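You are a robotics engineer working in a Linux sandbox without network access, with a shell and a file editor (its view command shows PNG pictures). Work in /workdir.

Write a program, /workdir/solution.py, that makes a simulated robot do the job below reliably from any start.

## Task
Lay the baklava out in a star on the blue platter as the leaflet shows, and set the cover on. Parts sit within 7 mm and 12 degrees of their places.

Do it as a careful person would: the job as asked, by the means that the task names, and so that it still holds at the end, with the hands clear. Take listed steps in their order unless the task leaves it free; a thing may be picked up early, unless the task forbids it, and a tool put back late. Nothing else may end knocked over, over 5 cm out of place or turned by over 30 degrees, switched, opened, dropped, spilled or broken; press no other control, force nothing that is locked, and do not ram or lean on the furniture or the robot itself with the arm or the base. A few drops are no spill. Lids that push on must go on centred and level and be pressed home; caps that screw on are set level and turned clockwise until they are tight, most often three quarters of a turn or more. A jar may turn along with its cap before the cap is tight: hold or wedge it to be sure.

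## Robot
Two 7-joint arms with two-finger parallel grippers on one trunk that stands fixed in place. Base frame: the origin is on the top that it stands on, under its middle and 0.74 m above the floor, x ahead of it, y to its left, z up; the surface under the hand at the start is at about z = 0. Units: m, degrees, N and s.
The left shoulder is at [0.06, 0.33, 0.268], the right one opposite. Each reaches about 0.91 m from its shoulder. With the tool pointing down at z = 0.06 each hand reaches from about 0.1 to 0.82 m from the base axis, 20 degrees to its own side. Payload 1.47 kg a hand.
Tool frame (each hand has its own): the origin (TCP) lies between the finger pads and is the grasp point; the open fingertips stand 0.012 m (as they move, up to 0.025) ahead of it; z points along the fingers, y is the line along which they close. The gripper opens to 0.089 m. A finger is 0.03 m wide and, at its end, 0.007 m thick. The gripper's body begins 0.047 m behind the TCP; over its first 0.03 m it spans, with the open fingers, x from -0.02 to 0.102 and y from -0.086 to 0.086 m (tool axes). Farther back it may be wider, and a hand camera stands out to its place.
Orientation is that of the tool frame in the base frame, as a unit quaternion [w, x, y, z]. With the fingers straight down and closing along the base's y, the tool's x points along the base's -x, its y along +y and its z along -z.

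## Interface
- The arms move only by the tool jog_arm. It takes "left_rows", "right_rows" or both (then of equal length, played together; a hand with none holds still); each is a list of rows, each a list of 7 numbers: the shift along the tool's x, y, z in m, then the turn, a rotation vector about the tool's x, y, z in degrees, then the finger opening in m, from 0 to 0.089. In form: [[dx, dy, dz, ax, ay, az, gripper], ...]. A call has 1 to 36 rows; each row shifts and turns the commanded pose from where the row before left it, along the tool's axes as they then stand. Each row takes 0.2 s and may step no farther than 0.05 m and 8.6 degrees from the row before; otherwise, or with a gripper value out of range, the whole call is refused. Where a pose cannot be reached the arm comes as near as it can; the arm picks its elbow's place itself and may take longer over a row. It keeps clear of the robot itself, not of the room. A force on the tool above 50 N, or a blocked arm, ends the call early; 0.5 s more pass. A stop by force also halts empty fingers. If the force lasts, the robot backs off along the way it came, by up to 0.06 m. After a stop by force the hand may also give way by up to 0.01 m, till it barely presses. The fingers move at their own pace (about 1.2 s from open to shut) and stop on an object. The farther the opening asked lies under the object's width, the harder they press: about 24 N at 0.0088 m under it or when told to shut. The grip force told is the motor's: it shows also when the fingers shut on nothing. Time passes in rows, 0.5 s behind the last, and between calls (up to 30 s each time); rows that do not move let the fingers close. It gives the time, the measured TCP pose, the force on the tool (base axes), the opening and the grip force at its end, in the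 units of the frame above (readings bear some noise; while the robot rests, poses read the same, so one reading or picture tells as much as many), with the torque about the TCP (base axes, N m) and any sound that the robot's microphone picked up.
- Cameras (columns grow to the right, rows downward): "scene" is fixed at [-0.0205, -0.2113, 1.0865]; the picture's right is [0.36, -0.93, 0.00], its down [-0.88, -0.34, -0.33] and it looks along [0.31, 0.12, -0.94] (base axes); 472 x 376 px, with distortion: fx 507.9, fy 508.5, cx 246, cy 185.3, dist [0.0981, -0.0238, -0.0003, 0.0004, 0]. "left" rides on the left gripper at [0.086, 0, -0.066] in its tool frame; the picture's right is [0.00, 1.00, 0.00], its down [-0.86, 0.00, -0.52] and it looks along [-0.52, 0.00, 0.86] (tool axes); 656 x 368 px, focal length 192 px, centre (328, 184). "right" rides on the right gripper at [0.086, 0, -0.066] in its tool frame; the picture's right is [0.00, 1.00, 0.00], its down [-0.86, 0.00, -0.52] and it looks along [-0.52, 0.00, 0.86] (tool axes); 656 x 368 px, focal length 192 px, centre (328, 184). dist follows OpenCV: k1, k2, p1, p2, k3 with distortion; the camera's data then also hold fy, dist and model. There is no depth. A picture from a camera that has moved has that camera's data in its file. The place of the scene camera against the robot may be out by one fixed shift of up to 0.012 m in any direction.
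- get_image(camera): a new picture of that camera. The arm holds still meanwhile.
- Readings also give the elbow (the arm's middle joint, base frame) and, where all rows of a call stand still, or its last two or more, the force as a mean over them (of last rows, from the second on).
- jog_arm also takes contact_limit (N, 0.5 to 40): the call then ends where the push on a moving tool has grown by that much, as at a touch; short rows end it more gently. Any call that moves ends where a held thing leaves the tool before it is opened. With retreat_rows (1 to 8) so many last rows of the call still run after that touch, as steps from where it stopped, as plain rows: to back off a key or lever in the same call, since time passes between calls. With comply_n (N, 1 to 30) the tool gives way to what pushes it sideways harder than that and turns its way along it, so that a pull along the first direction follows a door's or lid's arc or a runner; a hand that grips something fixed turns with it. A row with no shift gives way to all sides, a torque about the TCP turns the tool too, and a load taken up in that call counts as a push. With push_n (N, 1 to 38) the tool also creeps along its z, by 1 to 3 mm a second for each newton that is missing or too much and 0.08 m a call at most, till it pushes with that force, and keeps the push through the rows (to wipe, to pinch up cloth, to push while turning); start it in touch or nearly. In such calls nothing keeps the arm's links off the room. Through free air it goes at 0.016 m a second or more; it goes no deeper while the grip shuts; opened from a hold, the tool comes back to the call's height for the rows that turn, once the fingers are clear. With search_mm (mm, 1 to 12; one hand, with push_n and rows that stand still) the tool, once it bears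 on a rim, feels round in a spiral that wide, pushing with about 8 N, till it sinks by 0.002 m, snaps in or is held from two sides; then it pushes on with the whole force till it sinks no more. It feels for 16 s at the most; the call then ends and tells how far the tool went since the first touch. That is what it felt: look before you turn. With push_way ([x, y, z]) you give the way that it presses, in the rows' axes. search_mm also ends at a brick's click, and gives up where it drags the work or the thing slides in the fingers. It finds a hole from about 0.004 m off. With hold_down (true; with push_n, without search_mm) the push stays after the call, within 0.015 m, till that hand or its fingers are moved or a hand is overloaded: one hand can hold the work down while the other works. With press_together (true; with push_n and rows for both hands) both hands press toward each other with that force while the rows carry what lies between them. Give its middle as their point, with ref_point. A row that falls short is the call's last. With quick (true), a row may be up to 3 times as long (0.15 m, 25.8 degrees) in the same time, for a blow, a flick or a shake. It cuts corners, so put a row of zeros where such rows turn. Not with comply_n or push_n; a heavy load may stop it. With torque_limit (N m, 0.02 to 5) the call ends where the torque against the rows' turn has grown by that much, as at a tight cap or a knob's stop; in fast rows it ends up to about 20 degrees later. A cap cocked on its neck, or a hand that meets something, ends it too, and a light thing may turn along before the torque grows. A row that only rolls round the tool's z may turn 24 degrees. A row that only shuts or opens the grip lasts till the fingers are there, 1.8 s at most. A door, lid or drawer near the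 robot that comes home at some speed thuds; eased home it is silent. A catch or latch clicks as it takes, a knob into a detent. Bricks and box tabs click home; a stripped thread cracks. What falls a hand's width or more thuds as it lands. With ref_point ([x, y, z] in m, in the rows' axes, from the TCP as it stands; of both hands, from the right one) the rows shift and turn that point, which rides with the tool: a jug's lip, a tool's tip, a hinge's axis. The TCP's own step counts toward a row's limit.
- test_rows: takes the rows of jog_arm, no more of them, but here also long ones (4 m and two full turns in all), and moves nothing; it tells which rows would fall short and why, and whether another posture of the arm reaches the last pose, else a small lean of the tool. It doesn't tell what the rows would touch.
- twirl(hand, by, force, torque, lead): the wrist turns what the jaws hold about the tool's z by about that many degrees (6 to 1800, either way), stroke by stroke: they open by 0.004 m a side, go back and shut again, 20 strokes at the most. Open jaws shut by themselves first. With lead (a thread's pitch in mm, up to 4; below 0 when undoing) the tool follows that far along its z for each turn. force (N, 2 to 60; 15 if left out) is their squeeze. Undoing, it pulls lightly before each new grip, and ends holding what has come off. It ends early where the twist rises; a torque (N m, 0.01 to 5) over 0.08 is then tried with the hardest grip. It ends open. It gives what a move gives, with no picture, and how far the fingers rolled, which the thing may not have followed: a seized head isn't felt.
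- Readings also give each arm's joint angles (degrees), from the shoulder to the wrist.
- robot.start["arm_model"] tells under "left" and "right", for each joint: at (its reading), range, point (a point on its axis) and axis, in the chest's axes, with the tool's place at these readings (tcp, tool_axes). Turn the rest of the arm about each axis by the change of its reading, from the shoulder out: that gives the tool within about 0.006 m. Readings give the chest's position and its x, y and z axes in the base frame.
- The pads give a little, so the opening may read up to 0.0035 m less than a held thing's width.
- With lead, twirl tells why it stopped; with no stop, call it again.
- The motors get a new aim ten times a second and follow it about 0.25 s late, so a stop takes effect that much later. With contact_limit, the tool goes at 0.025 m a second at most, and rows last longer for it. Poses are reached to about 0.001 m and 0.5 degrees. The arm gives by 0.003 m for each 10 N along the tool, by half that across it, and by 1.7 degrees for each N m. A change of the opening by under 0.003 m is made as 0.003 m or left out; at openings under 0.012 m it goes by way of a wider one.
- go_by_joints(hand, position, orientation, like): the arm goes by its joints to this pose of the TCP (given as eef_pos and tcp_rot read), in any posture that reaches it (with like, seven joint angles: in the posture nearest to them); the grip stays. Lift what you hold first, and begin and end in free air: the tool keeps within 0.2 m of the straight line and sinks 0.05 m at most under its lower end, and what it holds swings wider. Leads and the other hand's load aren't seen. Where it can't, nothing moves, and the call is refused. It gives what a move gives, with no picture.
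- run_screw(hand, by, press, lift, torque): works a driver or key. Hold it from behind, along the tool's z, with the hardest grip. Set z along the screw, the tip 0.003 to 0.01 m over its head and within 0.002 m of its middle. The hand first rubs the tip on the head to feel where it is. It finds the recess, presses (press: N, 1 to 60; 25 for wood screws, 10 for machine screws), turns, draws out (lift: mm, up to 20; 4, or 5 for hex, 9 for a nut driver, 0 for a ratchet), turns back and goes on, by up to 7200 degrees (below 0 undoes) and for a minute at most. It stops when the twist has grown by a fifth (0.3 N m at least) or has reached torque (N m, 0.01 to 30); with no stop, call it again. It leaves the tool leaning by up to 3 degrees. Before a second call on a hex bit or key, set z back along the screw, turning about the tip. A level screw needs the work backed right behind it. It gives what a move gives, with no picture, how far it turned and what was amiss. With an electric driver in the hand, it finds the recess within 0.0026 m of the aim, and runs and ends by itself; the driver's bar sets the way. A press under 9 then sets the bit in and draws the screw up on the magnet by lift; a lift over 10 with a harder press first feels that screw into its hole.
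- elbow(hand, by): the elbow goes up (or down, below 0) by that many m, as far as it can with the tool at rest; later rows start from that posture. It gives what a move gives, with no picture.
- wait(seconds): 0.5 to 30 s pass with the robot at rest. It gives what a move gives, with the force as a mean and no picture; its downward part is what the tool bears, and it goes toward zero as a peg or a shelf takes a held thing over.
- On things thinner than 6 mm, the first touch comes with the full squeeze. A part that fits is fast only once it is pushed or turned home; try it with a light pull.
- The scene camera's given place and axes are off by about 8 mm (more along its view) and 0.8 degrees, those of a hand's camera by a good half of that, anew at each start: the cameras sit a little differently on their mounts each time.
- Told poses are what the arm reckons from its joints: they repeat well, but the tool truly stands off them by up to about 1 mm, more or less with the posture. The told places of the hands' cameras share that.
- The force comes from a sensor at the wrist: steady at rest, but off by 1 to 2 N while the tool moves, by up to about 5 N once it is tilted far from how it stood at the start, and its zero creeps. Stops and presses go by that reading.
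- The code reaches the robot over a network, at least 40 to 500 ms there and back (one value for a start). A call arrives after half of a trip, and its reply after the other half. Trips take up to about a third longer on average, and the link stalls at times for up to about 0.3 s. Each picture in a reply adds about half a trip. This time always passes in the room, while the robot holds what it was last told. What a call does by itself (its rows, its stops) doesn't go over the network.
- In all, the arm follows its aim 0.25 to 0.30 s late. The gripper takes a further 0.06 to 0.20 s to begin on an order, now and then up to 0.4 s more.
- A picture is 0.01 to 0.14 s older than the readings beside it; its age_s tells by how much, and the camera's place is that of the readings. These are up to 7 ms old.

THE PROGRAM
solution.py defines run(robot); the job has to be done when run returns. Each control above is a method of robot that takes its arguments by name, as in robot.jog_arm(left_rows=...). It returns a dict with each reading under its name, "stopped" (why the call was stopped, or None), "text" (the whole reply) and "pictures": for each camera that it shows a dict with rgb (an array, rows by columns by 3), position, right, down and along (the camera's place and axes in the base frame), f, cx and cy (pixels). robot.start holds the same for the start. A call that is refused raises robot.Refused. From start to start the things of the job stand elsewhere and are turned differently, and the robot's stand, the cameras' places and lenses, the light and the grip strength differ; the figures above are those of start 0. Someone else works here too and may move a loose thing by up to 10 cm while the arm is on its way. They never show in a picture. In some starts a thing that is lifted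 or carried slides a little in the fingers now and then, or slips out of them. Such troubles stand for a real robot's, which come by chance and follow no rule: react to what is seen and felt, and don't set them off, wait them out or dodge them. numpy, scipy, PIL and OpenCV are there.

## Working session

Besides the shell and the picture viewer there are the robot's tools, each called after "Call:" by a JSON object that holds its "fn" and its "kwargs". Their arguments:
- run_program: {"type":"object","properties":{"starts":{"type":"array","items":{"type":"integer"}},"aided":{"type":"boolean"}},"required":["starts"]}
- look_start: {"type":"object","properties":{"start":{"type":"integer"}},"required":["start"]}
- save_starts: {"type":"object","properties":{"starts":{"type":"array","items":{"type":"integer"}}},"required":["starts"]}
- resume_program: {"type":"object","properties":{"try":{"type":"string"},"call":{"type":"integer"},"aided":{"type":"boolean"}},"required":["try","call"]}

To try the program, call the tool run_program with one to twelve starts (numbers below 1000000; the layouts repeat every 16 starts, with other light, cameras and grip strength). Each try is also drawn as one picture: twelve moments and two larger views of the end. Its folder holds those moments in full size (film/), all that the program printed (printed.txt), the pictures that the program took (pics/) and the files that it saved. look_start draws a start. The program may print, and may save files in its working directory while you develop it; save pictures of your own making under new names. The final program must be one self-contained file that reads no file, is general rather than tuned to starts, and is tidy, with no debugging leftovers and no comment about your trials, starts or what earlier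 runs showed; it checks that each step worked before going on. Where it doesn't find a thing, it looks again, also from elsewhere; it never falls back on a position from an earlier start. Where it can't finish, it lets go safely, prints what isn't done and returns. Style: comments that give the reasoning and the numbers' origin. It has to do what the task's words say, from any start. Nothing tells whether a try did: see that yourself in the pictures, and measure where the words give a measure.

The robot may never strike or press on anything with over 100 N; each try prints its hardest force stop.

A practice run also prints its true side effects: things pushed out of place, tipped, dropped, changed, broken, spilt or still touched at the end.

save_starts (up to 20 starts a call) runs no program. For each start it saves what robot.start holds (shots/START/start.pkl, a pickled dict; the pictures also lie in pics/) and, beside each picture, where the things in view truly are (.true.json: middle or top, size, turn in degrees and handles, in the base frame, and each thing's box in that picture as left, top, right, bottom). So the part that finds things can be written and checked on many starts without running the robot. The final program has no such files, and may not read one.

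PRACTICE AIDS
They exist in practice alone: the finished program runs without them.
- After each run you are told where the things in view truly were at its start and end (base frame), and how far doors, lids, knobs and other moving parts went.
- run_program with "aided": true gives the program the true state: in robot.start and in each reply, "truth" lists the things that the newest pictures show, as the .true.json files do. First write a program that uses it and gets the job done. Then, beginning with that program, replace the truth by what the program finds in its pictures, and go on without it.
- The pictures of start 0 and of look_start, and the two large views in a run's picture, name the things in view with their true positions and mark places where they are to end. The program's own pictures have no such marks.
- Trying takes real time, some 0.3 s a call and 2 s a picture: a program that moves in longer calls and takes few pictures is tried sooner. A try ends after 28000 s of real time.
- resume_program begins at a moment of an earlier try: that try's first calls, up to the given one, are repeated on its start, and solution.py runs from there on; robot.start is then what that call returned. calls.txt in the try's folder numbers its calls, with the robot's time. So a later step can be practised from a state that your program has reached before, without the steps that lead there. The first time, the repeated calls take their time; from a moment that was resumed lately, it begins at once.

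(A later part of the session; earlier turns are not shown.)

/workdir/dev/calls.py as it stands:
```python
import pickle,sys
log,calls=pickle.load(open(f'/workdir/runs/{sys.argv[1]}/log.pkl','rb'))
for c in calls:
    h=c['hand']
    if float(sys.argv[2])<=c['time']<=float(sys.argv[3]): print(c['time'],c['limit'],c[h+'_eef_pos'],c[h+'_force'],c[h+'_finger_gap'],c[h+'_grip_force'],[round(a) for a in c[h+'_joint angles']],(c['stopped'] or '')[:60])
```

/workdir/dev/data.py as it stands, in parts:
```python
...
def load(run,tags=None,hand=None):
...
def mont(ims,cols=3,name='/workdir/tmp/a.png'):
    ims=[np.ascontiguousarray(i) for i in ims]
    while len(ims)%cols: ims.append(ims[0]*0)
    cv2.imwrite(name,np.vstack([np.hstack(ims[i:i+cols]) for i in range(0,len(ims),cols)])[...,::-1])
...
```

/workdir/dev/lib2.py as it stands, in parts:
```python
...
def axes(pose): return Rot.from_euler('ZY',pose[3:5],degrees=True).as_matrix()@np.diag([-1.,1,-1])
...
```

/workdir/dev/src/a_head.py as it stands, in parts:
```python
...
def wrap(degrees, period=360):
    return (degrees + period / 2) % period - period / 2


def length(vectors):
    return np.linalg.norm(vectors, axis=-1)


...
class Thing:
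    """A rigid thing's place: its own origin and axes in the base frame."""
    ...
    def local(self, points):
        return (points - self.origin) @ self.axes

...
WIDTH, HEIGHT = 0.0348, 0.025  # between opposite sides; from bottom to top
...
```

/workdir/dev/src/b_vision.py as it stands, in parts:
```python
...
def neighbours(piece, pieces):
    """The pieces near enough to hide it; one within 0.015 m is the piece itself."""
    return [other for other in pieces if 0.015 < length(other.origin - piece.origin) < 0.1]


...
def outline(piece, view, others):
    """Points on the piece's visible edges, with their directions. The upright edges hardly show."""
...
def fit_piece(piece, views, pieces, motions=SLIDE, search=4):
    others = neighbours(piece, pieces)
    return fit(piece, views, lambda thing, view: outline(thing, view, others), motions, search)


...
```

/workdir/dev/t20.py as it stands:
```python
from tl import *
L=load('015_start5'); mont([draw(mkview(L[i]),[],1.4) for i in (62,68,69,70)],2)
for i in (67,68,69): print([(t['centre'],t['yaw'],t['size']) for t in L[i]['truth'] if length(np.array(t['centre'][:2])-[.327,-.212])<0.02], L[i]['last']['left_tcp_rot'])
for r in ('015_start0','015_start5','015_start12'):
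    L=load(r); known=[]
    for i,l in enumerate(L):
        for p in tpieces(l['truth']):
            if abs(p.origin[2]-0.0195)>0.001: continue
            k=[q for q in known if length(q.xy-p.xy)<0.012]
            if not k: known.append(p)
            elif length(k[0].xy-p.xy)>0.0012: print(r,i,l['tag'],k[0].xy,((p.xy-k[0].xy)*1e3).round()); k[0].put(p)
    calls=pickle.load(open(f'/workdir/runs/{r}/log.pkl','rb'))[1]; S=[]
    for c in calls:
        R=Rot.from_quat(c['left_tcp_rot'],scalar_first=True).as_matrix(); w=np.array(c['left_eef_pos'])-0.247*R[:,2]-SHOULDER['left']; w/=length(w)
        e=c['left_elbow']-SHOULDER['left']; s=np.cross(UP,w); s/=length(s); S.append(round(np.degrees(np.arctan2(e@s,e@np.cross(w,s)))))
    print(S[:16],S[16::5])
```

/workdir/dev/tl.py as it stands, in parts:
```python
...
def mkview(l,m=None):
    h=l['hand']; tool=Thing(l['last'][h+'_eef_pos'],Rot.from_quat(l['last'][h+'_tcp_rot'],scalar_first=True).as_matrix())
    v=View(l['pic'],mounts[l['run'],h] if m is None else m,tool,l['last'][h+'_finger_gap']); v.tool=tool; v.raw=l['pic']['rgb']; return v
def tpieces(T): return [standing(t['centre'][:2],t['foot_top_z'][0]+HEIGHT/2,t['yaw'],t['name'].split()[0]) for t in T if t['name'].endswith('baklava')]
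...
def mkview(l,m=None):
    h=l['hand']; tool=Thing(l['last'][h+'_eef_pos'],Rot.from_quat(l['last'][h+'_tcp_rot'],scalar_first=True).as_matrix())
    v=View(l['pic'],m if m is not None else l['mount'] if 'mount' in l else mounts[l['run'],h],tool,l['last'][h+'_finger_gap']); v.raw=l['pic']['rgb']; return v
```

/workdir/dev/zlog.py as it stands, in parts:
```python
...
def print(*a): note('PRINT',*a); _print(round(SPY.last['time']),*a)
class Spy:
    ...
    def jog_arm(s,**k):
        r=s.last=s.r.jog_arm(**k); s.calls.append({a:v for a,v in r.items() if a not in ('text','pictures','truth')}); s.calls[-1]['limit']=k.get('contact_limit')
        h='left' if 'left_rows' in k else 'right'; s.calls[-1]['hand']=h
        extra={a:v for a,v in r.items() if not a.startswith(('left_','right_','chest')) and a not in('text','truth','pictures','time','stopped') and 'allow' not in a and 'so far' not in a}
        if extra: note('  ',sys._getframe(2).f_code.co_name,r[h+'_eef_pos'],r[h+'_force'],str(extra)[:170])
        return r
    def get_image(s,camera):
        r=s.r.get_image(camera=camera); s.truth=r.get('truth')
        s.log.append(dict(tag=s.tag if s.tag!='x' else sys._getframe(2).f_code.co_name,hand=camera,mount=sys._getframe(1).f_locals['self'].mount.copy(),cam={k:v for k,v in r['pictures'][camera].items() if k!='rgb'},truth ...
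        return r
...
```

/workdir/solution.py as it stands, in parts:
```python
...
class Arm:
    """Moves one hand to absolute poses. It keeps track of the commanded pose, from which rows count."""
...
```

Call:
{"fn": "resume_program", "kwargs": {"try": "015_start5", "call": 31, "aided": true}}

```text
start 5: the program ran to its end; ended at 421 s after 334 calls; force stops 0; side effects: star pistachio is still touched; picture: runs/019_start5/film.png
truly, at the start (base frame, m): six-sided platter middle [0.35, -0.169, 0.009], turned -87.0 degrees; pistachio baklava middle [0.23, 0.259, 0.017], turned -64.0 degrees; pistachio baklava middle [0.224, 0.18, 0.017], turned -64.0 degrees; pistachio baklava middle [0.218, 0.101, 0.017], turned -64.0 degrees; pistachio baklava middle [0.298, 0.254, 0.017], turned -64.0 degrees; pistachio baklava middle [0.292, 0.175, 0.017], turned -64.0 degrees; pistachio baklava middle [0.286, 0.096, 0.017], turned -64.0 degrees; walnut baklava middle [0.366, 0.249, 0.017], turned -64.0 degrees; chocolate baklava middle [0.433, 0.243, 0.017], turned -64.0 degrees; walnut baklava middle [0.36, 0.17, 0.017], turned -64.0 degrees; chocolate baklava middle [0.427, 0.165, 0.017], turned -64.0 degrees; walnut baklava middle [0.354, 0.091, 0.017], turned -64.0 degrees; chocolate baklava middle [0.421, 0.086, 0.017], turned -64.0 degrees; platter cover middle [0.284, -0.574, 0.042], turned -171.0 degrees; leaflet middle [0.603, -0.17, 0.133], turned -91.0 degrees; baklava tray middle [0.326, 0.172, 0.006], turned -94.0 degrees
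truly, at the end (base frame, m): six-sided platter middle [0.35, -0.169, 0.009], turned -87.0 degrees; pistachio baklava middle [0.23, 0.259, 0.017], turned -64.0 degrees; pistachio baklava middle [0.224, 0.18, 0.017], turned -64.0 degrees; pistachio baklava middle [0.218, 0.101, 0.017], turned -64.0 degrees; pistachio baklava middle [0.298, 0.254, 0.017], turned -64.0 degrees; pistachio baklava middle [0.292, 0.175, 0.017], turned -64.0 degrees; pistachio baklava middle [0.286, 0.097, 0.017], turned -65.0 degrees; walnut baklava middle [0.366, 0.249, 0.017], turned -64.0 degrees; chocolate baklava middle [0.433, 0.243, 0.017], turned -64.0 degrees; walnut baklava middle [0.36, 0.17, 0.017], turned -64.0 degrees; chocolate baklava middle [0.427, 0.165, 0.017], turned -64.0 degrees; walnut baklava middle [0.354, 0.091, 0.017], turned -64.0 degrees; chocolate baklava middle [0.421, 0.086, 0.017], turned -64.0 degrees; platter cover middle [0.284, -0.574, 0.042], turned -171.0 degrees; baklava tray middle [0.326, 0.172, 0.006], turned -94.0 degrees; bag of almonds middle [0.593, -0.626, 0.095], turned -102.0 degrees
[(0, [(32.4, 17.6, 1.7), (39.2, 0.0, 1.0), (36.4, 0.1, 1.0)]), (3, [(34.0, 1.8, 1.0), (39.6, 0.1, 1.4), (35.6, 0.1, 1.0)]), (12, [(33.2, 0.1, 2.1), (40.0, 0.1, 1.0), (36.0, 0.1, 1.0)]), (13, [(33.5, 7.2, 1.0), (39.2, 0.0, 1.4), (36.4, 0.1, 1.0)]), (21, [(34.0, 1.9, 1.1), (40.0, 0.2, 1.4), (36.0, 0.0, 1.0)]), (23, [(34.0, 2.1, 1.1), (40.0, 0.1, 1.4), (36.0, 0.1, 1.0)]), (25, [(34.0, 2.3, 1.1), (40.0, 0.1, 1.4), (36.0, 0.1, 1.5)]), (27, [(34.0, 2.7, 1.0), (40.0, 0.2, 1.4), (36.0, 0.1, 1.0)]), (28, [(34.0, 2.1, 1.2), (40.0, 0.0, 1.4), (36.0, 0.0, 1.0)]), (30, [(34.0, 1.8, 1.1), (40.0, 0.0, 1.4), (36.0, 0.0, 1.0)]), (33, [(34.0, 2.2, 1.0), (40.0, 0.1, 1.4), (36.0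, 0.0, 1.0)]), (35, [(34.0, 2.0, 1.1), (40.0, 0.1, 1.4), (36.0, 0.0, 1.0)]), (49, [(34.0, 2.0, 1.0), (40.0, 0.2, 1.4), (36.0, 0.0, 1.0)]), (52, [(34.0, 1.5, 1.1), (40.0, 0.0, 1.4), (36.0, 0.1, 1.0)]), (54, [(34.0, 1.9, 1.1), (40.0, 0.0, 1.4), (36.0, 0.1, 1.0)]), (55, [(34.0, 2.1, 1.0), (40.0, 0.0, 1.4), (36.0, 0.1, 1.0)]), (57, [(34.0, 1.9, 1.0), (40.0, 0.0, 1.4), (36.0, 0.1, 1.0)]), (59, [(34.0, 1.9, 1.1), (40.0, 0.1, 1.4), (36.0, 0.0, 1.0)]), (61, [(34.0, 2.6, 1.6), (40.0, 0.0, 1.2), (36.0, 0.0, 1.0)]), (64, [(34.0, 2.7, 1.0), (40.0, 0.1, 1.2), (36.0, 0.1, 1.6)]), (67, [(34.0, 2.2, 1.0), (40.0, 0.0, 1.4), (36.0, 0.1, 1.0)]), (69, [(34.0, 2.2, 1.0), (40.0, 0.0, 1.5), (36.0, 0.1, 1.0)])]
1.95
0.0315 (33.2, 5.6, 1.4) 4.0
0.031 (33.2, 6.7, 1.4) 2.08
0.03 (32.8, 8.3, 1.4) 2.61
0.029 (32.8, 10.7, 1.4) 2.22
0.028 (32.8, 12.1, 1.4) 2.35
0.027 (32.4, 14.9, 2.0) 2.08
0.026 (32.4, 19.6, 2.0) 2.8
```

```bash
cd /workdir/dev; cat > x1.py <<'E'

def run(robot):
    arm=Arm(robot,'left'); t=robot.start['time']; s=1
    def g(gap,n=2,dz=0):
        nonlocal t
        r=robot.jog_arm(left_rows=[[0,0,dz,0,0,0,gap]]*n); dt=r['time']-t; t=r['time']
        return (round(r['left_finger_gap']*1e3,1),r['left_grip_force'],round(dt,1))
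    for i in range(12):
        g(0.0328),g(0.0399),g(0.0363)
    print('glitch',[g(0.0328) for i in range(4)])
    def probe():
        g(0.0399); g(0.0363); g(0.0325); return np.mean([g(0.0325,1)[:2] for i in range(5)],0).round(2).tolist()
    print(probe(),probe())
    for gap,n in ((0.029,25),(0.026,2),(0.026,25),(0,2),(0,25),(0,36)):
        g(0.0363); print(gap,n,g(gap,n),probe(),probe())
    g(0.06); robot.get_image(camera='left')
E
cat src/[a-c]*.py x1.py > ../solution.py
```

```text
(no output)
```

Call:
{"fn": "resume_program", "kwargs": {"try": "015_start5", "call": 31, "aided": true}}

```text
start 5: the program ran to its end; ended at 251 s after 166 calls; force stops 0; side effects: none; picture: runs/020_start5/film.png
truly, at the start (base frame, m): six-sided platter middle [0.35, -0.169, 0.009], turned -87.0 degrees; pistachio baklava middle [0.23, 0.259, 0.017], turned -64.0 degrees; pistachio baklava middle [0.224, 0.18, 0.017], turned -64.0 degrees; pistachio baklava middle [0.218, 0.101, 0.017], turned -64.0 degrees; pistachio baklava middle [0.298, 0.254, 0.017], turned -64.0 degrees; pistachio baklava middle [0.292, 0.175, 0.017], turned -64.0 degrees; pistachio baklava middle [0.286, 0.096, 0.017], turned -64.0 degrees; walnut baklava middle [0.366, 0.249, 0.017], turned -64.0 degrees; chocolate baklava middle [0.433, 0.243, 0.017], turned -64.0 degrees; walnut baklava middle [0.36, 0.17, 0.017], turned -64.0 degrees; chocolate baklava middle [0.427, 0.165, 0.017], turned -64.0 degrees; walnut baklava middle [0.354, 0.091, 0.017], turned -64.0 degrees; chocolate baklava middle [0.421, 0.086, 0.017], turned -64.0 degrees; platter cover middle [0.284, -0.574, 0.042], turned -171.0 degrees; leaflet middle [0.603, -0.17, 0.133], turned -91.0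 degrees; baklava tray middle [0.326, 0.172, 0.006], turned -94.0 degrees
truly, at the end (base frame, m): six-sided platter middle [0.35, -0.169, 0.009], turned -87.0 degrees; pistachio baklava middle [0.23, 0.259, 0.017], turned -64.0 degrees; pistachio baklava middle [0.224, 0.18, 0.017], turned -64.0 degrees; pistachio baklava middle [0.218, 0.101, 0.017], turned -64.0 degrees; pistachio baklava middle [0.298, 0.254, 0.017], turned -64.0 degrees; pistachio baklava middle [0.292, 0.175, 0.017], turned -64.0 degrees; pistachio baklava middle [0.286, 0.095, 0.017], turned -65.0 degrees; walnut baklava middle [0.366, 0.249, 0.017], turned -64.0 degrees; chocolate baklava middle [0.433, 0.243, 0.017], turned -64.0 degrees; walnut baklava middle [0.36, 0.17, 0.017], turned -64.0 degrees; chocolate baklava middle [0.427, 0.165, 0.017], turned -64.0 degrees; walnut baklava middle [0.354, 0.091, 0.017], turned -64.0 degrees; chocolate baklava middle [0.421, 0.086, 0.017], turned -64.0 degrees; platter cover middle [0.284, -0.574, 0.042], turned -171.0 degrees; baklava tray middle [0.326, 0.172, 0.006], turned -94.0 degrees; bag of almonds middle [0.593, -0.626, 0.095], turned -102.0 degrees
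glitch [(33.5, 3.2, 1.6), (34.0, 3.5, 1.1), (34.0, 3.0, 1.0), (34.0, 2.7, 1.0)]
[33.5, 4.18] [34.0, 2.72]
0.029 25 (32.8, 11.0, 6.0) [33.5, 2.8] [33.5, 3.94]
0.026 2 (32.4, 18.7, 1.4) [34.0, 2.4] [33.5, 4.26]
0.026 25 (32.4, 18.8, 6.0) [34.0, 2.32] [33.5, 3.88]
0 2 (32.4, 21.1, 1.4) [34.0, 2.74] [33.5, 3.86]
0 25 (32.4, 20.9, 6.0) [34.0, 2.74] [33.5, 4.06]
0 36 (32.4, 20.7, 8.2) [34.0, 2.48] [33.5, 3.94]
```

```bash
cd /workdir/dev; ls /workdir/runs/017_start12/pics /workdir/runs/020_start5/pics; python - <<'E'
from data import *
ims=[]
for r in ('017_start12','020_start5'):
    f=sorted(glob.glob(f'/workdir/runs/{r}/pics/*left.png'))[-1]
    im=cv2.imread(f)[...,::-1][130:330,218:438]
    ims.append(cv2.resize(im,None,fx=3,fy=3,interpolation=cv2.INTER_CUBIC))
mont(ims,2)
E
```

```text
/workdir/runs/017_start12/pics:
206_left.json
206_left.png

/workdir/runs/020_start5/pics:
230_left.json
230_left.png
```

View /workdir/tmp/a.png

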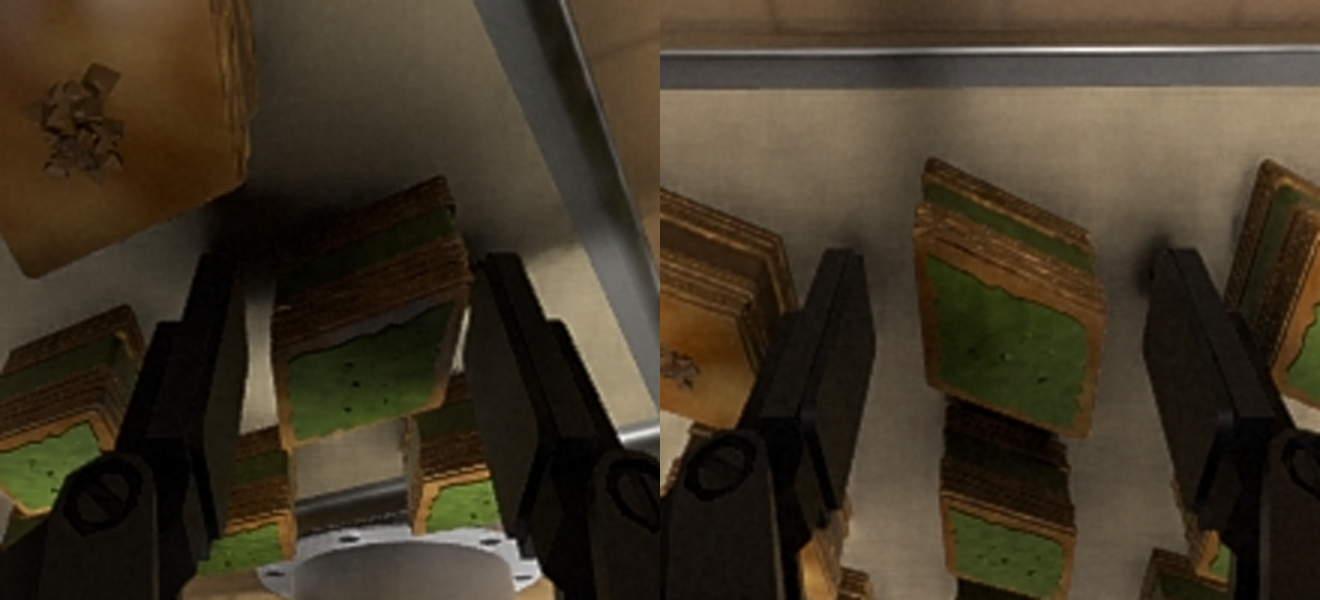

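```bash
cd /workdir/dev; cat > x1.py <<'E'

def run(robot):
    arm=Arm(robot,'left'); t=robot.start['time']; s=1
    def g(gap,n=2,dz=0):
        nonlocal t
        r=robot.jog_arm(left_rows=[[0,0,dz,0,0,0,gap]]*n); dt=r['time']-t; t=r['time']
        return (round(r['left_finger_gap']*1e3,1),r['left_grip_force'],round(dt,1),r['left_force'][2])
    def probe():
        g(0.0399); g(0.0363); g(0.0315); return np.mean([g(0.0315,1)[:2] for i in range(4)],0).round(2).tolist()
    print(probe(),probe())
    for gap,n in ((0.029,25),(0.026,2),(0.026,25),(0,2),(0,25),(0,36)):
        g(0.0363); print(gap,n,g(gap,n),probe(),probe())
    g(0.06); print(probe(),probe()); g(0.045)
E
cat src/[a-c]*.py x1.py > ../solution.py
```

```text
(no output)
```

Call:
{"fn": "resume_program", "kwargs": {"try": "015_start12", "call": 49, "aided": true}}

```text
start 12: the program ran to its end; ended at 281 s after 126 calls; force stops 0; side effects: none; picture: runs/021_start12/film.png
truly, at the start (base frame, m): six-sided platter middle [0.345, 0.032, 0.009], turned -87.0 degrees; pistachio baklava middle [0.173, 0.417, 0.017], turned -55.0 degrees; pistachio baklava middle [0.179, 0.339, 0.017], turned -55.0 degrees; pistachio baklava middle [0.186, 0.26, 0.017], turned -55.0 degrees; pistachio baklava middle [0.241, 0.423, 0.017], turned -55.0 degrees; pistachio baklava middle [0.247, 0.344, 0.017], turned -55.0 degrees; pistachio baklava middle [0.254, 0.265, 0.017], turned -55.0 degrees; walnut baklava middle [0.308, 0.428, 0.017], turned -55.0 degrees; chocolate baklava middle [0.376, 0.434, 0.017], turned -55.0 degrees; walnut baklava middle [0.315, 0.35, 0.017], turned -55.0 degrees; chocolate baklava middle [0.383, 0.355, 0.017], turned -55.0 degrees; walnut baklava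 middle [0.321, 0.271, 0.017], turned -55.0 degrees; chocolate baklava middle [0.389, 0.277, 0.017], turned -55.0 degrees; platter cover middle [0.289, -0.3, 0.042], turned 1.0 degrees; leaflet middle [0.606, 0.106, 0.133], turned -86.0 degrees; mill crank middle [0.251, 0.949, 0.022], turned -96.0 degrees
truly, at the end (base frame, m): six-sided platter middle [0.345, 0.032, 0.009], turned -87.0 degrees; pistachio baklava middle [0.173, 0.417, 0.017], turned -55.0 degrees; pistachio baklava middle [0.179, 0.339, 0.017], turned -55.0 degrees; pistachio baklava middle [0.186, 0.26, 0.017], turned -55.0 degrees; pistachio baklava middle [0.241, 0.423, 0.017], turned -55.0 degrees; pistachio baklava middle [0.247, 0.344, 0.017], turned -55.0 degrees; pistachio baklava middle [0.253, 0.265, 0.017], turned -55.0 degrees; walnut baklava middle [0.308, 0.428, 0.017], turned -55.0 degrees; chocolate baklava middle [0.376, 0.434, 0.017], turned -55.0 degrees; walnut baklava middle [0.315, 0.35, 0.017], turned -55.0 degrees; chocolate baklava middle [0.383, 0.355, 0.017], turned -55.0 degrees; walnut baklava middle [0.321, 0.271, 0.017], turned -55.0 degrees; chocolate baklava middle [0.389, 0.277, 0.017], turned -55.0 degrees; platter cover middle [0.289, -0.3, 0.042], turned 1.0 degrees; baklava tray middle [0.281, 0.347, 0.006], turned -85.0 degrees; pin disc middle [0.325, -0.78, 0.006], turned 25.0 degrees
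[33.6, 4.88] [33.6, 4.75]
0.029 25 (33.2, 7.9, 6.3, 0.9) [33.6, 4.08] [33.6, 4.3]
0.026 2 (32.3, 13.6, 1.6, 0.6) [33.6, 3.5] [33.6, 4.3]
0.026 25 (32.3, 13.7, 6.2, 0.3) [33.6, 3.62] [33.6, 4.18]
0 2 (31.2, 22.2, 1.5, 1.2) [32.3, 2.2] [32.3, 2.02]
0 25 (30.4, 22.8, 6.2, 1.2) [32.3, 1.65] [32.1, 1.75]
0 36 (30.4, 23.0, 8.4, 1.5) [32.3, 1.58] [32.1, 1.72]
[32.1, 2.25] [32.1, 1.9]
```

```bash
cd /workdir/dev; grep -n " 14[0-5]\.[0-9] s" /workdir/runs/015_start5/calls.txt; python calls.py 015_start5 139 145 | cut -c1-100; cat > x1.py <<'E'

def run(robot):
    arm=Arm(robot,'left'); t=robot.start['time']; s=1
    def g(gap,n=2,dz=0):
        nonlocal t
        r=robot.jog_arm(left_rows=[[0,0,dz,0,0,0,gap]]*n); dt=r['time']-t; t=r['time']
        return (round(r['left_finger_gap']*1e3,1),r['left_grip_force'],round(dt,1))
    def rep(out):
        print([(i,o) for i,o in enumerate(out) if not 1<o[1]<3.6], np.median(np.array(out)[:,1].reshape(-1,20),1))
    rep([(g(0.0399),g(0.0363),g(0.0328))[2] for i in range(120)])
    rep([(g(0.047),g(0.0328))[1] for i in range(120)])
    print(g(0,25))
    rep([(g(0.0399),g(0.0363),g(0.0328))[2] for i in range(20)][:20])
    g(0.045)
E
cat src/[a-c]*.py x1.py > ../solution.py
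```

```text
76:76 140.0 s jog_arm
77:77 141.0 s jog_arm
78:78 142.2 s jog_arm
79:79 143.2 s jog_arm
80:80 144.2 s jog_arm
140.0 3 [0.2176, 0.1025, 0.0327] [-0.3, 0.3, 0.2] 0.0467 0.0 [104, -17, -57, 167, -33, 26, 43] 
141.0 None [0.2179, 0.1018, 0.0329] [-0.4, -0.2, 0.0] 0.0436 0.1 [104, -17, -57, 166, -32, 26, 43] 
142.2 None [0.2179, 0.1018, 0.0328] [-0.1, -0.1, 0.0] 0.0396 0.0 [104, -17, -57, 166, -32, 26, 43] 
143.2 None [0.2179, 0.1018, 0.0328] [-0.5, -0.1, 0.1] 0.0369 0.0 [104, -17, -57, 166, -32, 26, 43] 
144.2 None [0.2179, 0.1018, 0.0328] [-0.5, 0.0, 0.3] 0.034 2.5 [104, -17, -57, 166, -32, 26, 43] 
```

Call:
{"fn": "resume_program", "kwargs": {"try": "015_start5", "call": 79, "aided": true}}

```text
start 5: the program ran to its end; ended at 975 s after 662 calls; force stops 0; side effects: none; picture: runs/022_start5/film.png
truly, at the start (base frame, m): six-sided platter middle [0.35, -0.169, 0.009], turned -87.0 degrees; pistachio baklava middle [0.23, 0.259, 0.017], turned -64.0 degrees; pistachio baklava middle [0.224, 0.18, 0.017], turned -64.0 degrees; pistachio baklava middle [0.218, 0.101, 0.017], turned -64.0 degrees; pistachio baklava middle [0.298, 0.254, 0.017], turned -64.0 degrees; pistachio baklava middle [0.292, 0.175, 0.017], turned -64.0 degrees; pistachio baklava middle [0.286, 0.096, 0.017], turned -64.0 degrees; walnut baklava middle [0.366, 0.249, 0.017], turned -64.0 degrees; chocolate baklava middle [0.433, 0.243, 0.017], turned -64.0 degrees; walnut baklava middle [0.36, 0.17, 0.017], turned -64.0 degrees; chocolate baklava middle [0.427, 0.165, 0.017], turned -64.0 degrees; walnut baklava middle [0.354, 0.091, 0.017], turned -64.0 degrees; chocolate baklava middle [0.421, 0.086, 0.017], turned -64.0 degrees; platter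 cover middle [0.284, -0.574, 0.042], turned -171.0 degrees; leaflet middle [0.603, -0.17, 0.133], turned -91.0 degrees; baklava tray middle [0.326, 0.172, 0.006], turned -94.0 degrees
truly, at the end (base frame, m): six-sided platter middle [0.35, -0.169, 0.009], turned -87.0 degrees; pistachio baklava middle [0.23, 0.259, 0.017], turned -64.0 degrees; pistachio baklava middle [0.224, 0.18, 0.017], turned -64.0 degrees; pistachio baklava middle [0.218, 0.101, 0.017], turned -65.0 degrees; pistachio baklava middle [0.298, 0.254, 0.017], turned -64.0 degrees; pistachio baklava middle [0.292, 0.175, 0.017], turned -64.0 degrees; pistachio baklava middle [0.377, -0.21, 0.02], turned -56.0 degrees; walnut baklava middle [0.366, 0.249, 0.017], turned -64.0 degrees; chocolate baklava middle [0.434, 0.243, 0.017], turned -64.0 degrees; walnut baklava middle [0.36, 0.17, 0.017], turned -64.0 degrees; chocolate baklava middle [0.428, 0.165, 0.017], turned -64.0 degrees; walnut baklava middle [0.354, 0.091, 0.017], turned -64.0 degrees; chocolate baklava middle [0.422, 0.086, 0.017], turned -64.0 degrees; platter cover middle [0.284, -0.574, 0.042], turned -171.0 degrees; baklava tray middle [0.326, 0.172, 0.006], turned -94.0 degrees; bag of almonds middle [0.593, -0.626, 0.095], turned -102.0 degrees
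[(102, (33.2, 0.0, 1.9))] [2.05 2.   2.05 2.   2.2  2.2 ]
[(0, (33.5, 8.4, 2.0)), (1, (33.5, 3.6, 2.0)), (7, (33.5, 3.7, 2.2)), (23, (33.5, 9.3, 1.9)), (24, (36.4, 1.0, 2.2)), (25, (38.4, 1.0, 2.5)), (29, (37.2, 0.0, 1.9)), (30, (33.2, 14.0, 1.9)), (41, (33.5, 3.6, 2.2)), (52, (33.5, 8.8, 2.1)), (57, (33.2, 11.7, 2.0)), (58, (33.2, 0.7, 2.2)), (65, (33.5, 3.7, 2.0)), (69, (33.2, 13.0, 2.0)), (70, (32.4, 18.2, 2.2)), (79, (32.4, 18.7, 2.6))] [2.25 2.   2.1  2.4  2.6  2.35]
(32.4, 19.7, 5.8)
[(4, (33.5, 0.1, 1.8)), (15, (32.8, 0.1, 1.6)), (19, (34.0, 6.2, 1.6))] [2.35]
```

```bash
cd /workdir/dev; cat > t23.py <<'E'
from tl import *
import sys
for r in sys.argv[1:]:
    L=load(r); calls=pickle.load(open(f'/workdir/runs/{r}/log.pkl','rb'))[1]
    for a,b in zip(L,L[1:]):
        if a['tag']==b['tag']=='place':
            cs=[c for c in calls if a['last']['time']<c['time']<=b['last']['time']]
            k=[i for i,c in enumerate(cs) if c['limit']==2]
            if not k: continue
            k=k[0]; h=a['hand']
            T=lambda c:Thing(c[h+'_eef_pos'],Rot.from_quat(c[h+'_tcp_rot'],scalar_first=True).as_matrix())
            tool=T(cs[k+1]); gap=cs[k+1][h+'_finger_gap']
            A,B=tpieces(a['truth']),tpieces(b['truth'])
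            for p in B:
                l=tool.local(p.origin)
                if 0.04<abs(l[1])<0.058 and abs(l[0])<0.03:
                    q=min(A,key=lambda q:length(q.origin-p.origin)); s=np.sign(l[1]); l0=tool.local(q.origin)
                    own=min(B,key=lambda q:length(q.xy-tool.xy))
                    print(r[4:],int(cs[k]['time']),own.kind[:4],'before %.1f after %.1f'%((abs(l0[1])-WIDTH/2-gap/2)*1e3,(abs(l[1])-WIDTH/2-gap/2)*1e3),'turn',round(wrap(p.yaw-q.yaw,180),1),'x',round(l[0]*1e3),'gap',gap,'z',tool.origin[2],'own',round(s*tool.local(own.origin)[1]*1e3,1),'path',[round(s*tool.local(T(c).origin)[1]*1e3,1) for c in cs],'roll',round(np.degrees(tool.axes[2,1])*s,1))
E
python t23.py 015_start0 015_start5 015_start12 | sed 's/np.float64//g'
```

```text
start0 181 pist before 13.8 after 13.8 turn 0.0 x -1 gap 0.0377 z 0.0356 own -0.5 path [(-3.1), (-2.7), (-0.3), (-0.0), (0.0), (0.1), (-0.3)] roll 0.2
start0 215 pist before 13.7 after 14.2 turn 1.0 x -3 gap 0.0377 z 0.0385 own -0.1 path [(-2.6), (-3.3), (-0.4), (0.0), (-0.0), (0.0), (-0.3)] roll 0.1
start0 249 pist before 13.5 after 13.5 turn 1.0 x 0 gap 0.0377 z 0.0401 own -0.4 path [(-2.9), (-3.2), (0.1), (-0.0), (-0.0), (0.1), (-0.1)] roll 0.1
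start0 280 waln before 14.9 after 14.9 turn 0.0 x 0 gap 0.0377 z 0.0373 own 0.1 path [(-2.8), (-3.1), (0.5), (0.0), (0.0), (0.0), (0.4)] roll 0.0
start0 314 waln before 14.8 after 14.8 turn 0.0 x -1 gap 0.0377 z 0.0356 own 0.1 path [(-2.5), (-2.9), (0.7), (0.5), (-0.0), (0.6), (0.5)] roll 0.4
start0 348 waln before 11.2 after 13.9 turn 0.0 x 2 gap 0.0377 z 0.0355 own 0.0 path [(-3.2), (-3.3), (-0.2), (-0.0), (-0.0), (-0.0), (0.3)] roll -0.3
start0 382 choc before 11.7 after 14.8 turn 0.0 x -2 gap 0.0384 z 0.0372 own -0.2 path [(-2.5), (-3.0), (-0.0), (0.1), (-0.0), (-0.0), (0.5)] roll 0.1
start0 415 choc before 10.8 after 14.4 turn 0.0 x 0 gap 0.0384 z 0.0364 own -0.3 path [(-3.5), (-3.9), (-0.1), (0.1), (0.0), (-0.7), (-0.5)] roll -0.0
start0 448 choc before 11.2 after 14.4 turn 0.0 x -2 gap 0.0384 z 0.0363 own 0.9 path [(-3.5), (-3.1), (-0.3), (-0.0), (0.0), (0.5), (0.3)] roll -0.1
start5 218 pist before 13.2 after 14.2 turn 1.0 x 0 gap 0.0376 z 0.0351 own -0.7 path [(-3.1), (-3.4), (-0.3), (0.0), (-0.0), (-0.0), (0.4)] roll 0.2
start5 250 pist before 13.3 after 14.3 turn 0.0 x 0 gap 0.0376 z 0.0358 own -0.6 path [(-3.2), (-2.9), (0.4), (0.1), (-0.0), (0.5), (0.0)] roll -0.2
start5 283 pist before 13.8 after 14.4 turn -1.0 x 0 gap 0.0376 z 0.0364 own 0.1 path [(-2.9), (-3.4), (-0.2), (0.0), (0.0), (-0.2), (0.0)] roll -0.1
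start5 313 waln before 14.0 after 15.0 turn 0.0 x -1 gap 0.0376 z 0.0373 own 0.1 path [(-2.8), (-3.0), (0.1), (0.0), (0.0), (0.3), (-0.2)] roll -0.1
start5 343 waln before 13.0 after 15.2 turn 0.0 x 0 gap 0.0376 z 0.0363 own 0.4 path [(-3.5), (-3.4), (-0.3), (-0.0), (-0.0), (-0.6), (-1.6)] roll -0.5
start5 375 waln before 13.1 after 14.0 turn 0.0 x 2 gap 0.0376 z 0.0369 own -0.8 path [(-2.6), (-2.9), (0.5), (0.1), (-0.0), (0.7), (1.2)] roll 0.3
start5 406 choc before 13.1 after 17.6 turn 0.0 x -3 gap 0.0384 z 0.0346 own 0.6 path [(-3.7), (-3.1), (-0.1), (0.0), (0.0), (-0.2), (0.3)] roll 0.1
start5 484 waln before 14.8 after 14.8 turn 0.0 x 1 gap 0.0376 z 0.0386 own -0.0 path [(-3.7), (-3.5), (-0.1), (-0.1), (0.0), (0.0), (-0.5)] roll -0.1
start5 610 pist before 12.4 after 13.4 turn 0.0 x -1 gap 0.0376 z 0.049 own -0.6 path [(-3.0), (-3.3), (-0.1), (0.1), (-0.0), (0.3), (0.2)] roll 0.2
start5 638 waln before 10.0 after 14.1 turn -1.0 x 0 gap 0.0376 z 0.0357 own 0.2 path [(-3.3), (-3.2), (-0.1), (0.1), (-0.0), (0.2), (0.1)] roll -0.0
start5 725 choc before 11.4 after 13.5 turn 1.0 x -1 gap 0.0384 z 0.0362 own -0.0 path [(-2.6), (-2.8), (-0.1), (0.1), (-0.0), (0.6), (0.9)] roll -0.1
start5 757 choc before 10.9 after 13.9 turn -1.0 x 0 gap 0.0384 z 0.0416 own 0.0 path [(-3.6), (-3.1), (0.2), (0.1), (0.0), (-0.1), (-0.1)] roll 0.1
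start12 280 pist before 14.2 after 14.2 turn 0.0 x -2 gap 0.0377 z 0.0406 own -0.1 path [(-2.8), (-3.0), (0.1), (0.0), (0.0), (-0.0), (0.1)] roll -0.1
start12 317 pist before 13.2 after 14.1 turn 0.0 x 0 gap 0.0377 z 0.0405 own -0.7 path [(-3.3), (-3.3), (-0.6), (0.0), (0.0), (-0.7), (0.0)] roll 0.2
start12 353 pist before 13.5 after 13.6 turn 0.0 x 0 gap 0.0377 z 0.0416 own -0.2 path [(-3.1), (-3.1), (0.0), (-0.1), (-0.0), (0.1), (-0.0)] roll 0.2
start12 386 waln before 12.4 after 15.3 turn 0.0 x -3 gap 0.0377 z 0.0367 own 0.6 path [(-2.4), (-3.0), (0.7), (0.1), (0.0), (0.5), (1.0)] roll 0.2
start12 420 waln before 12.7 after 13.7 turn 0.0 x -2 gap 0.0377 z 0.0374 own -0.2 path [(-3.9), (-3.2), (-0.3), (-0.0), (-0.0), (-0.6), (-0.0)] roll 0.2
start12 455 waln before 14.1 after 14.1 turn 0.0 x -1 gap 0.0377 z 0.037 own -0.1 path [(-3.3), (-2.7), (0.1), (0.2), (-0.0), (0.1), (0.5)] roll 0.3
start12 488 pist before 13.7 after 13.7 turn 0.0 x 0 gap 0.0377 z 0.0495 own -0.0 path [(-0.2), (0.2), (0.2), (0.0), (0.0), (0.3), (0.6)] roll -0.1
start12 488 pist before 12.9 after 13.4 turn 0.0 x -1 gap 0.0377 z 0.0495 own 0.0 path [(0.2), (-0.2), (-0.2), (-0.0), (-0.0), (-0.3), (-0.6)] roll 0.1
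start12 522 choc before 11.9 after 13.9 turn 0.0 x 1 gap 0.0384 z 0.0364 own 0.5 path [(-2.9), (-3.0), (0.2), (-0.0), (-0.0), (-0.0), (0.4)] roll 0.1
start12 557 choc before 12.7 after 14.7 turn 0.0 x 1 gap 0.0384 z 0.0349 own 0.1 path [(-2.3), (-2.5), (0.9), (0.1), (0.0), (0.7), (0.7)] roll 0.0
start12 592 choc before 10.5 after 15.0 turn 0.0 x -1 gap 0.0384 z 0.0376 own 0.3 path [(-2.5), (-2.6), (0.1), (0.0), (0.0), (0.6), (0.5)] roll 0.1
```

```bash
cd /workdir/dev; cat > t24.py <<'E'
from tl import *
R=[]
for r in ('015_start0','015_start5','015_start12'):
    L=load(r)
    for i,l in enumerate(L):
        if l['tag'] not in ('pick','place'): continue
        v=mkview(l); P=tpieces(l['truth']); held=l['last']['left_grip_force']>0.6
        for p in P:
            d=length(p.xy-v.tool.xy)
            if d<0.085 and p.origin[2]<0.021 and len(outline(p,v,neighbours(p,P))[0])>=40:
                s,sc=fit_piece(p,[v],P); e=v.eye-p.origin
                R.append((0 if l['tag']=='pick' else 1 if held else 2,d,np.degrees(np.arctan2(length(e[:2]),e[2])),length(s.xy-p.xy)*1e3,abs(wrap(s.yaw-p.yaw)),sc,len(outline(p,v,neighbours(p,P))[0])))
R=np.array(R)
for k in (0,1,2):
    for name,m in (('target',R[:,1]<0.025),)+tuple((f'{a}',(R[:,1]>0.025)&(R[:,2]>=a)&(R[:,2]<a+15)) for a in (0,15,30,45)):
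        x=R[(R[:,0]==k)&m]
        if len(x): print(k,name,len(x),'err',np.percentile(x[:,3],[50,90,100]).round(1),'yaw',np.percentile(x[:,4],[50,100]).round(1),'score',np.percentile(x[:,5],[0,10,50]).round(2))
print(R[R[:,3]>2.6].round(2))
E
python t24.py; cut -c1-250 /workdir/runs/015_start5/notes.txt | sed -n '/^389/,$p' | grep -v "stopped in row" | head -60
```

```text
0 target 47 err [0.6 1.1 1.5] yaw [0.3 0.8] score [0.65 0.68 0.73]
0 0 1 err [0.9 0.9 0.9] yaw [0. 0.] score [0.73 0.73 0.73]
0 15 10 err [0.8 2.2 2.5] yaw [0.6 1. ] score [0.62 0.63 0.68]
0 30 25 err [0.6 1.2 1.5] yaw [0.3 1.5] score [0.62 0.65 0.74]
0 45 36 err [0.9 1.9 2.4] yaw [0.5 2.2] score [0.59 0.67 0.75]
1 0 8 err [0.7 1.1 1.4] yaw [0.2 0.6] score [0.66 0.67 0.79]
1 15 18 err [0.5 1.  4.2] yaw [0.5 0.9] score [0.62 0.65 0.7 ]
1 30 35 err [0.6 1.1 1.2] yaw [0.3 2.2] score [0.61 0.66 0.73]
1 45 4 err [0.7 0.9 0.9] yaw [0.6 1.2] score [0.67 0.67 0.69]
2 target 42 err [0.7 1.1 1.3] yaw [0.4 1.1] score [0.7  0.76 0.82]
2 0 7 err [0.9 1.3 1.3] yaw [0.4 0.6] score [0.69 0.7  0.77]
2 15 21 err [0.6 0.9 4.1] yaw [0.4 1. ] score [0.66 0.68 0.73]
2 30 41 err [0.7 1.  1.4] yaw [0.6 2.4] score [0.64 0.71 0.76]
2 45 11 err [0.5 1.  1.3] yaw [0.3 1.3] score [0.65 0.68 0.75]
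[[  1.     0.04  23.84   4.21   0.7    0.65 100.  ]
 [  2.     0.04  22.33   4.05   0.27   0.66 100.  ]]
```

```bash
cd /workdir/dev; awk '$1>370 && $1<700' /workdir/runs/015_start5/notes.txt | grep -v "stopped in row" | cut -c1-230; python t20.py | grep start5
```

```text
379 place -> (array([-0.3, -0.7]), -0.7)
379 pick #43 left choc[0.4216 0.0871 0.0165] 116.4/0.0 cost 0.15 sink 0.020 [86.  0.  0.] to [  0.345  -0.085   0.036 153.521   0.      0.   ]
396 pick -> (0.0344, 2.6)
411 place -> (array([0.1, 1. ]), -0.3)
411 pick #46 left waln[ 0.2736 -0.1316  0.0195] 63.6/0.0 cost 0.85 sink 0.008 [34.  0.  0.] to [ 0.27   0.092  0.046 30.     0.     0.   ]
442 pick -> (0.034, 2.6)
455 place -> (array([-0.7, -0.4]), -0.1)
455 pick #49 left waln[0.2695 0.0921 0.0165] 59.9/0.0 cost 0.05 sink 0.020 [210.   0.   0.] to [  0.275  -0.132   0.036 213.469   0.      0.   ]
475 pick -> (0.034, 2.3)
488 place -> (array([-1.8,  1. ]), -0.9)
488 pick #52 left waln[ 0.2733 -0.1303  0.0195] 62.5/0.0 cost 0.85 sink 0.008 [33.  0.  0.] to [ 0.27   0.092  0.046 30.     0.     0.   ]
521 pick -> (0.034, 2.1)
534 place -> (array([ 0.8, -0.4]), -0.6)
534 pick #55 left waln[0.271  0.092  0.0165] 59.4/0.0 cost 0.05 sink 0.020 [209.   0.   0.] to [  0.274  -0.132   0.036 213.479   0.      0.   ]
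554 PRINT Looking again: the load slipped out of the fingers.
566 seek -> platter -[ 0.35   -0.1692  0.    ] 33.5/0.0 [-3.1 -2.  -6.2 -0.6 -0.4 -0. ]
566 add_survey -> #56 at [ 0.3499 -0.1687  0.1894] 9 odd [] doubtful [] [(1.7, 0), (1.6, -1), (2.3, 0), (1.1, 0), (4.8, -1), (1.0, -1), (0.7, 0), (0.9, 0), (0.7, 1)]
581 seek -> tray -[0.3265 0.1736 0.    ] 85.5/0.0 [-3.1 -2.  -6.2 -0.6 -0.4 -0. ]
581 add_survey -> #59 at [0.3253 0.1741 0.2097] 12 odd [] doubtful [] [(1.7, 0), (1.6, -1), (2.3, 0), (1.1, 0), (4.8, -1), (1.0, -1), (0.7, 0), (0.9, 0), (0.7, 1)]
581 pick #62 left pist[ 0.3194 -0.1315  0.0195] 122.9/0.0 cost 0.80 sink 0.008 [93.  0.  0.] to [ 0.323 -0.128  0.048 93.455  0.     0.   ]
603 pick -> (0.034, 2.8)
614 place -> (array([-1.7, -0.3]), -0.2)
614 pick #65 left waln[0.2744 0.0907 0.0165] 56.6/0.0 cost 0.05 sink 0.020 [87.  0.  0.] to [ 0.275 -0.132  0.036 93.509  0.     0.   ]
629 pick -> (0.034, 3.0)
642 place -> (array([-0.6,  0.2]), 0.2)
642 pick #68 left pist[ 0.3271 -0.2122  0.0195] 62.9/0.0 cost 0.86 sink 0.008 [93.  0.  0.] to [ 0.27   0.093  0.046 90.     0.     0.   ]
668 PRINT Looking again: the fingers did not close on the sides of the piece.
681 seek -> platter -[ 0.3501 -0.1692  0.    ] 33.6/0.0 [-3.6 -1.9 -6.  -0.6 -0.3 -0. ]
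681 add_survey -> #69 at [ 0.3507 -0.1694  0.1885] 10 odd [] doubtful [] [(1.1, -1), (0.9, 0), (2.5, 0), (1.2, 0), (2.1, -1), (0.9, 0), (0.6, 0), (1.0, 0), (0.5, 0), (1.1, 1)]
696 seek -> tray -[0.3266 0.1736 0.    ] 85.7/0.0 [-3.6 -1.9 -6.  -0.6 -0.3 -0. ]
696 add_survey -> #72 at [0.3267 0.1734 0.21  ] 12 odd [] doubtful [] [(1.1, -1), (0.9, 0), (2.5, 0), (1.2, 0), (2.1, -1), (0.9, 0), (0.6, 0), (1.0, 0), (0.5, 0), (1.1, 1)]
696 pick #75 left choc[0.4271 0.1652 0.0165] 115.4/0.0 cost 0.25 sink 0.020 [85.  0.  0.] to [ 0.28  -0.216  0.036 93.556  0.     0.   ]
015_start5 39 place [ 0.302 -0.172] [ 1. -2.]
015_start5 42 place [ 0.377 -0.21 ] [1. 1.]
015_start5 45 place [ 0.321 -0.128] [-2. -4.]
015_start5 64 place [ 0.319 -0.132] [2. 3.]
015_start5 67 place [ 0.321 -0.129] [4. 1.]
015_start5 67 place [ 0.274 -0.132] [1. 1.]
015_start5 77 place [ 0.327 -0.213] [2. 1.]
015_start5 80 place [ 0.399 -0.167] [-1.  3.]
```

```bash
cd /workdir/dev; python calls.py 015_start5 655 669 | cut -c1-100;  python calls.py 015_start5 432 442 | cut -c1-100; python calls.py 015_start5 512 521 | cut -c1-100; python calls.py 015_start12 470 480 | cut -c1-100; python calls.py 015_start5 400 411 | cut -c1-100
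```

```text
655.8 None [0.3278, -0.2123, 0.0722] [-0.4, 0.2, 0.1] 0.0467 0.1 [-93, -40, 151, 92, 22, 54, -37] 
656.9 None [0.3277, -0.2122, 0.0611] [-0.2, 0.5, 0.0] 0.0467 0.0 [-93, -41, 152, 93, 23, 53, -37] 
659.1 2.5 [0.3279, -0.2122, 0.0532] [-0.3, 0.2, 0.0] 0.0467 0.2 [-94, -42, 152, 93, 24, 52, -37] 
660.1 3 [0.3276, -0.2126, 0.0483] [-0.9, 0.2, 0.7] 0.0467 0.1 [-95, -42, 153, 93, 23, 51, -36] 
661.1 None [0.3278, -0.2126, 0.0486] [-0.3, 0.3, 0.8] 0.044 0.0 [-95, -42, 153, 93, 22, 51, -36] 
662.3 None [0.3279, -0.2127, 0.0487] [-0.2, 0.9, 2.5] 0.04 0.3 [-94, -42, 153, 93, 22, 51, -36] 
663.3 None [0.3272, -0.2127, 0.0494] [-0.5, -0.3, 2.4] 0.036 0.4 [-95, -41, 153, 93, 23, 51, -37] 
665.0 None [0.3273, -0.2128, 0.0496] [-0.4, 0.5, 2.4] 0.0324 0.1 [-94, -42, 153, 93, 22, 51, -36] 
666.5 None [0.3276, -0.2124, 0.049] [0.1, 0.5, 2.5] 0.0408 0.4 [-95, -42, 153, 93, 23, 51, -37] 
668.1 None [0.3273, -0.2118, 0.0732] [-0.3, 0.5, 0.0] 0.0404 0.0 [-94, -39, 152, 93, 22, 54, -36] 
432.0 None [0.2742, -0.1317, 0.0737] [-0.1, 0.2, 0.6] 0.0464 0.1 [113, 30, -51, 117, 32, 47, -103] 
433.1 None [0.2738, -0.1312, 0.0628] [-0.1, 0.3, 0.4] 0.0464 0.0 [112, 31, -50, 118, 33, 46, -104] 
435.3 2.5 [0.2741, -0.1318, 0.0548] [-0.1, -0.1, 0.5] 0.0464 0.1 [111, 32, -48, 118, 34, 45, -105] 
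436.4 3 [0.274, -0.132, 0.0493] [-0.3, 0.0, 0.3] 0.0464 0.1 [110, 33, -48, 118, 35, 45, -105] 
437.4 None [0.2741, -0.1319, 0.0492] [-0.2, -0.1, 0.2] 0.0432 0.1 [110, 33, -48, 118, 35, 44, -105] 
438.4 None [0.2741, -0.1319, 0.0493] [-0.3, -0.2, 0.7] 0.0392 0.4 [110, 33, -48, 118, 35, 44, -105] 
439.4 None [0.2741, -0.1318, 0.0492] [-0.5, 0.2, 0.5] 0.0364 0.1 [110, 33, -48, 118, 35, 44, -105] 
440.4 None [0.2741, -0.1319, 0.0493] [-0.5, 0.1, 0.7] 0.034 2.4 [110, 33, -48, 118, 35, 45, -105] 
512.0 None [0.2746, -0.131, 0.0622] [-0.5, 0.2, 0.3] 0.0467 0.1 [56, 21, 9, 119, -5, 40, -79] 
514.2 2.5 [0.2748, -0.1305, 0.0542] [-0.6, 0.5, 0.3] 0.0467 0.0 [58, 22, 6, 120, -3, 38, -80] 
515.2 3 [0.2753, -0.1311, 0.0497] [-0.1, 0.3, 0.6] 0.0467 0.0 [58, 23, 6, 120, -4, 38, -80] 
516.2 None [0.2753, -0.1311, 0.0496] [-0.2, 0.5, 0.3] 0.0436 0.0 [58, 23, 6, 120, -4, 38, -80] 
517.2 None [0.2753, -0.1311, 0.0496] [-0.2, 0.5, 0.4] 0.0396 0.0 [58, 23, 6, 120, -4, 38, -80] 
518.2 None [0.2753, -0.1311, 0.0496] [-0.3, 0.3, 0.4] 0.0369 0.1 [58, 23, 6, 120, -4, 38, -80] 
519.3 None [0.2753, -0.1311, 0.0497] [-0.3, 0.6, 0.8] 0.034 2.4 [58, 23, 6, 120, -4, 38, -80] 
470.1 None [0.3263, -0.0078, 0.0733] [0.0, -0.1, 0.3] 0.0468 0.1 [-28, 48, 84, 132, -59, 59, -54] 
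471.8 None [0.3217, -0.011, 0.0625] [-0.1, -0.5, 0.2] 0.0407 0.0 [-26, 49, 82, 132, -61, 59, -52] 
474.2 2.5 [0.3217, -0.0102, 0.0544] [0.2, -0.3, 0.4] 0.0407 0.2 [-25, 49, 80, 132, -62, 58, -52] 
475.5 3 [0.3218, -0.0106, 0.05] [-0.3, -0.5, 0.7] 0.0407 0.1 [-25, 49, 79, 132, -62, 57, -51] 
476.7 None [0.3218, -0.0107, 0.0499] [0.0, -0.2, 0.5] 0.0368 0.1 [-25, 49, 79, 132, -62, 57, -51] 
477.9 None [0.3217, -0.0107, 0.0501] [0.1, 0.0, 1.2] 0.034 2.9 [-25, 49, 79, 132, -62, 57, -51] 
479.9 None [0.3214, -0.0106, 0.0994] [0.1, -0.2, 0.1] 0.034 2.5 [-30, 47, 88, 131, -56, 62, -54] 
400.4 None [0.3467, -0.081, 0.0731] [0.1, 0.0, -0.3] 0.0344 2.3 [118, 45, -71, 117, 53, 58, -6] 
403.2 2.5 [0.3465, -0.0816, 0.0409] [-0.2, 0.1, 0.0] 0.0344 2.5 [115, 48, -66, 117, 56, 55, -8] 
404.2 None [0.3454, -0.0844, 0.0406] [0.0, 0.4, -0.1] 0.0344 2.5 [115, 48, -66, 117, 56, 55, -8] 
406.1 2 [0.3453, -0.0845, 0.0347] [-0.3, 0.4, 0.5] 0.0344 2.2 [115, 49, -66, 117, 57, 55, -8] stoppe
407.7 None [0.3453, -0.0845, 0.0346] [-0.1, 0.1, 0.5] 0.0384 0.0 [115, 49, -66, 117, 57, 55, -8] 
409.3 None [0.345, -0.0841, 0.0596] [-0.3, 0.3, 0.1] 0.0384 0.0 [117, 46, -68, 117, 54, 57, -7] 
410.8 None [0.345, -0.0846, 0.1] [-0.2, 0.3, 0.2] 0.0384 0.0 [120, 44, -74, 116, 50, 61, -4] 
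```

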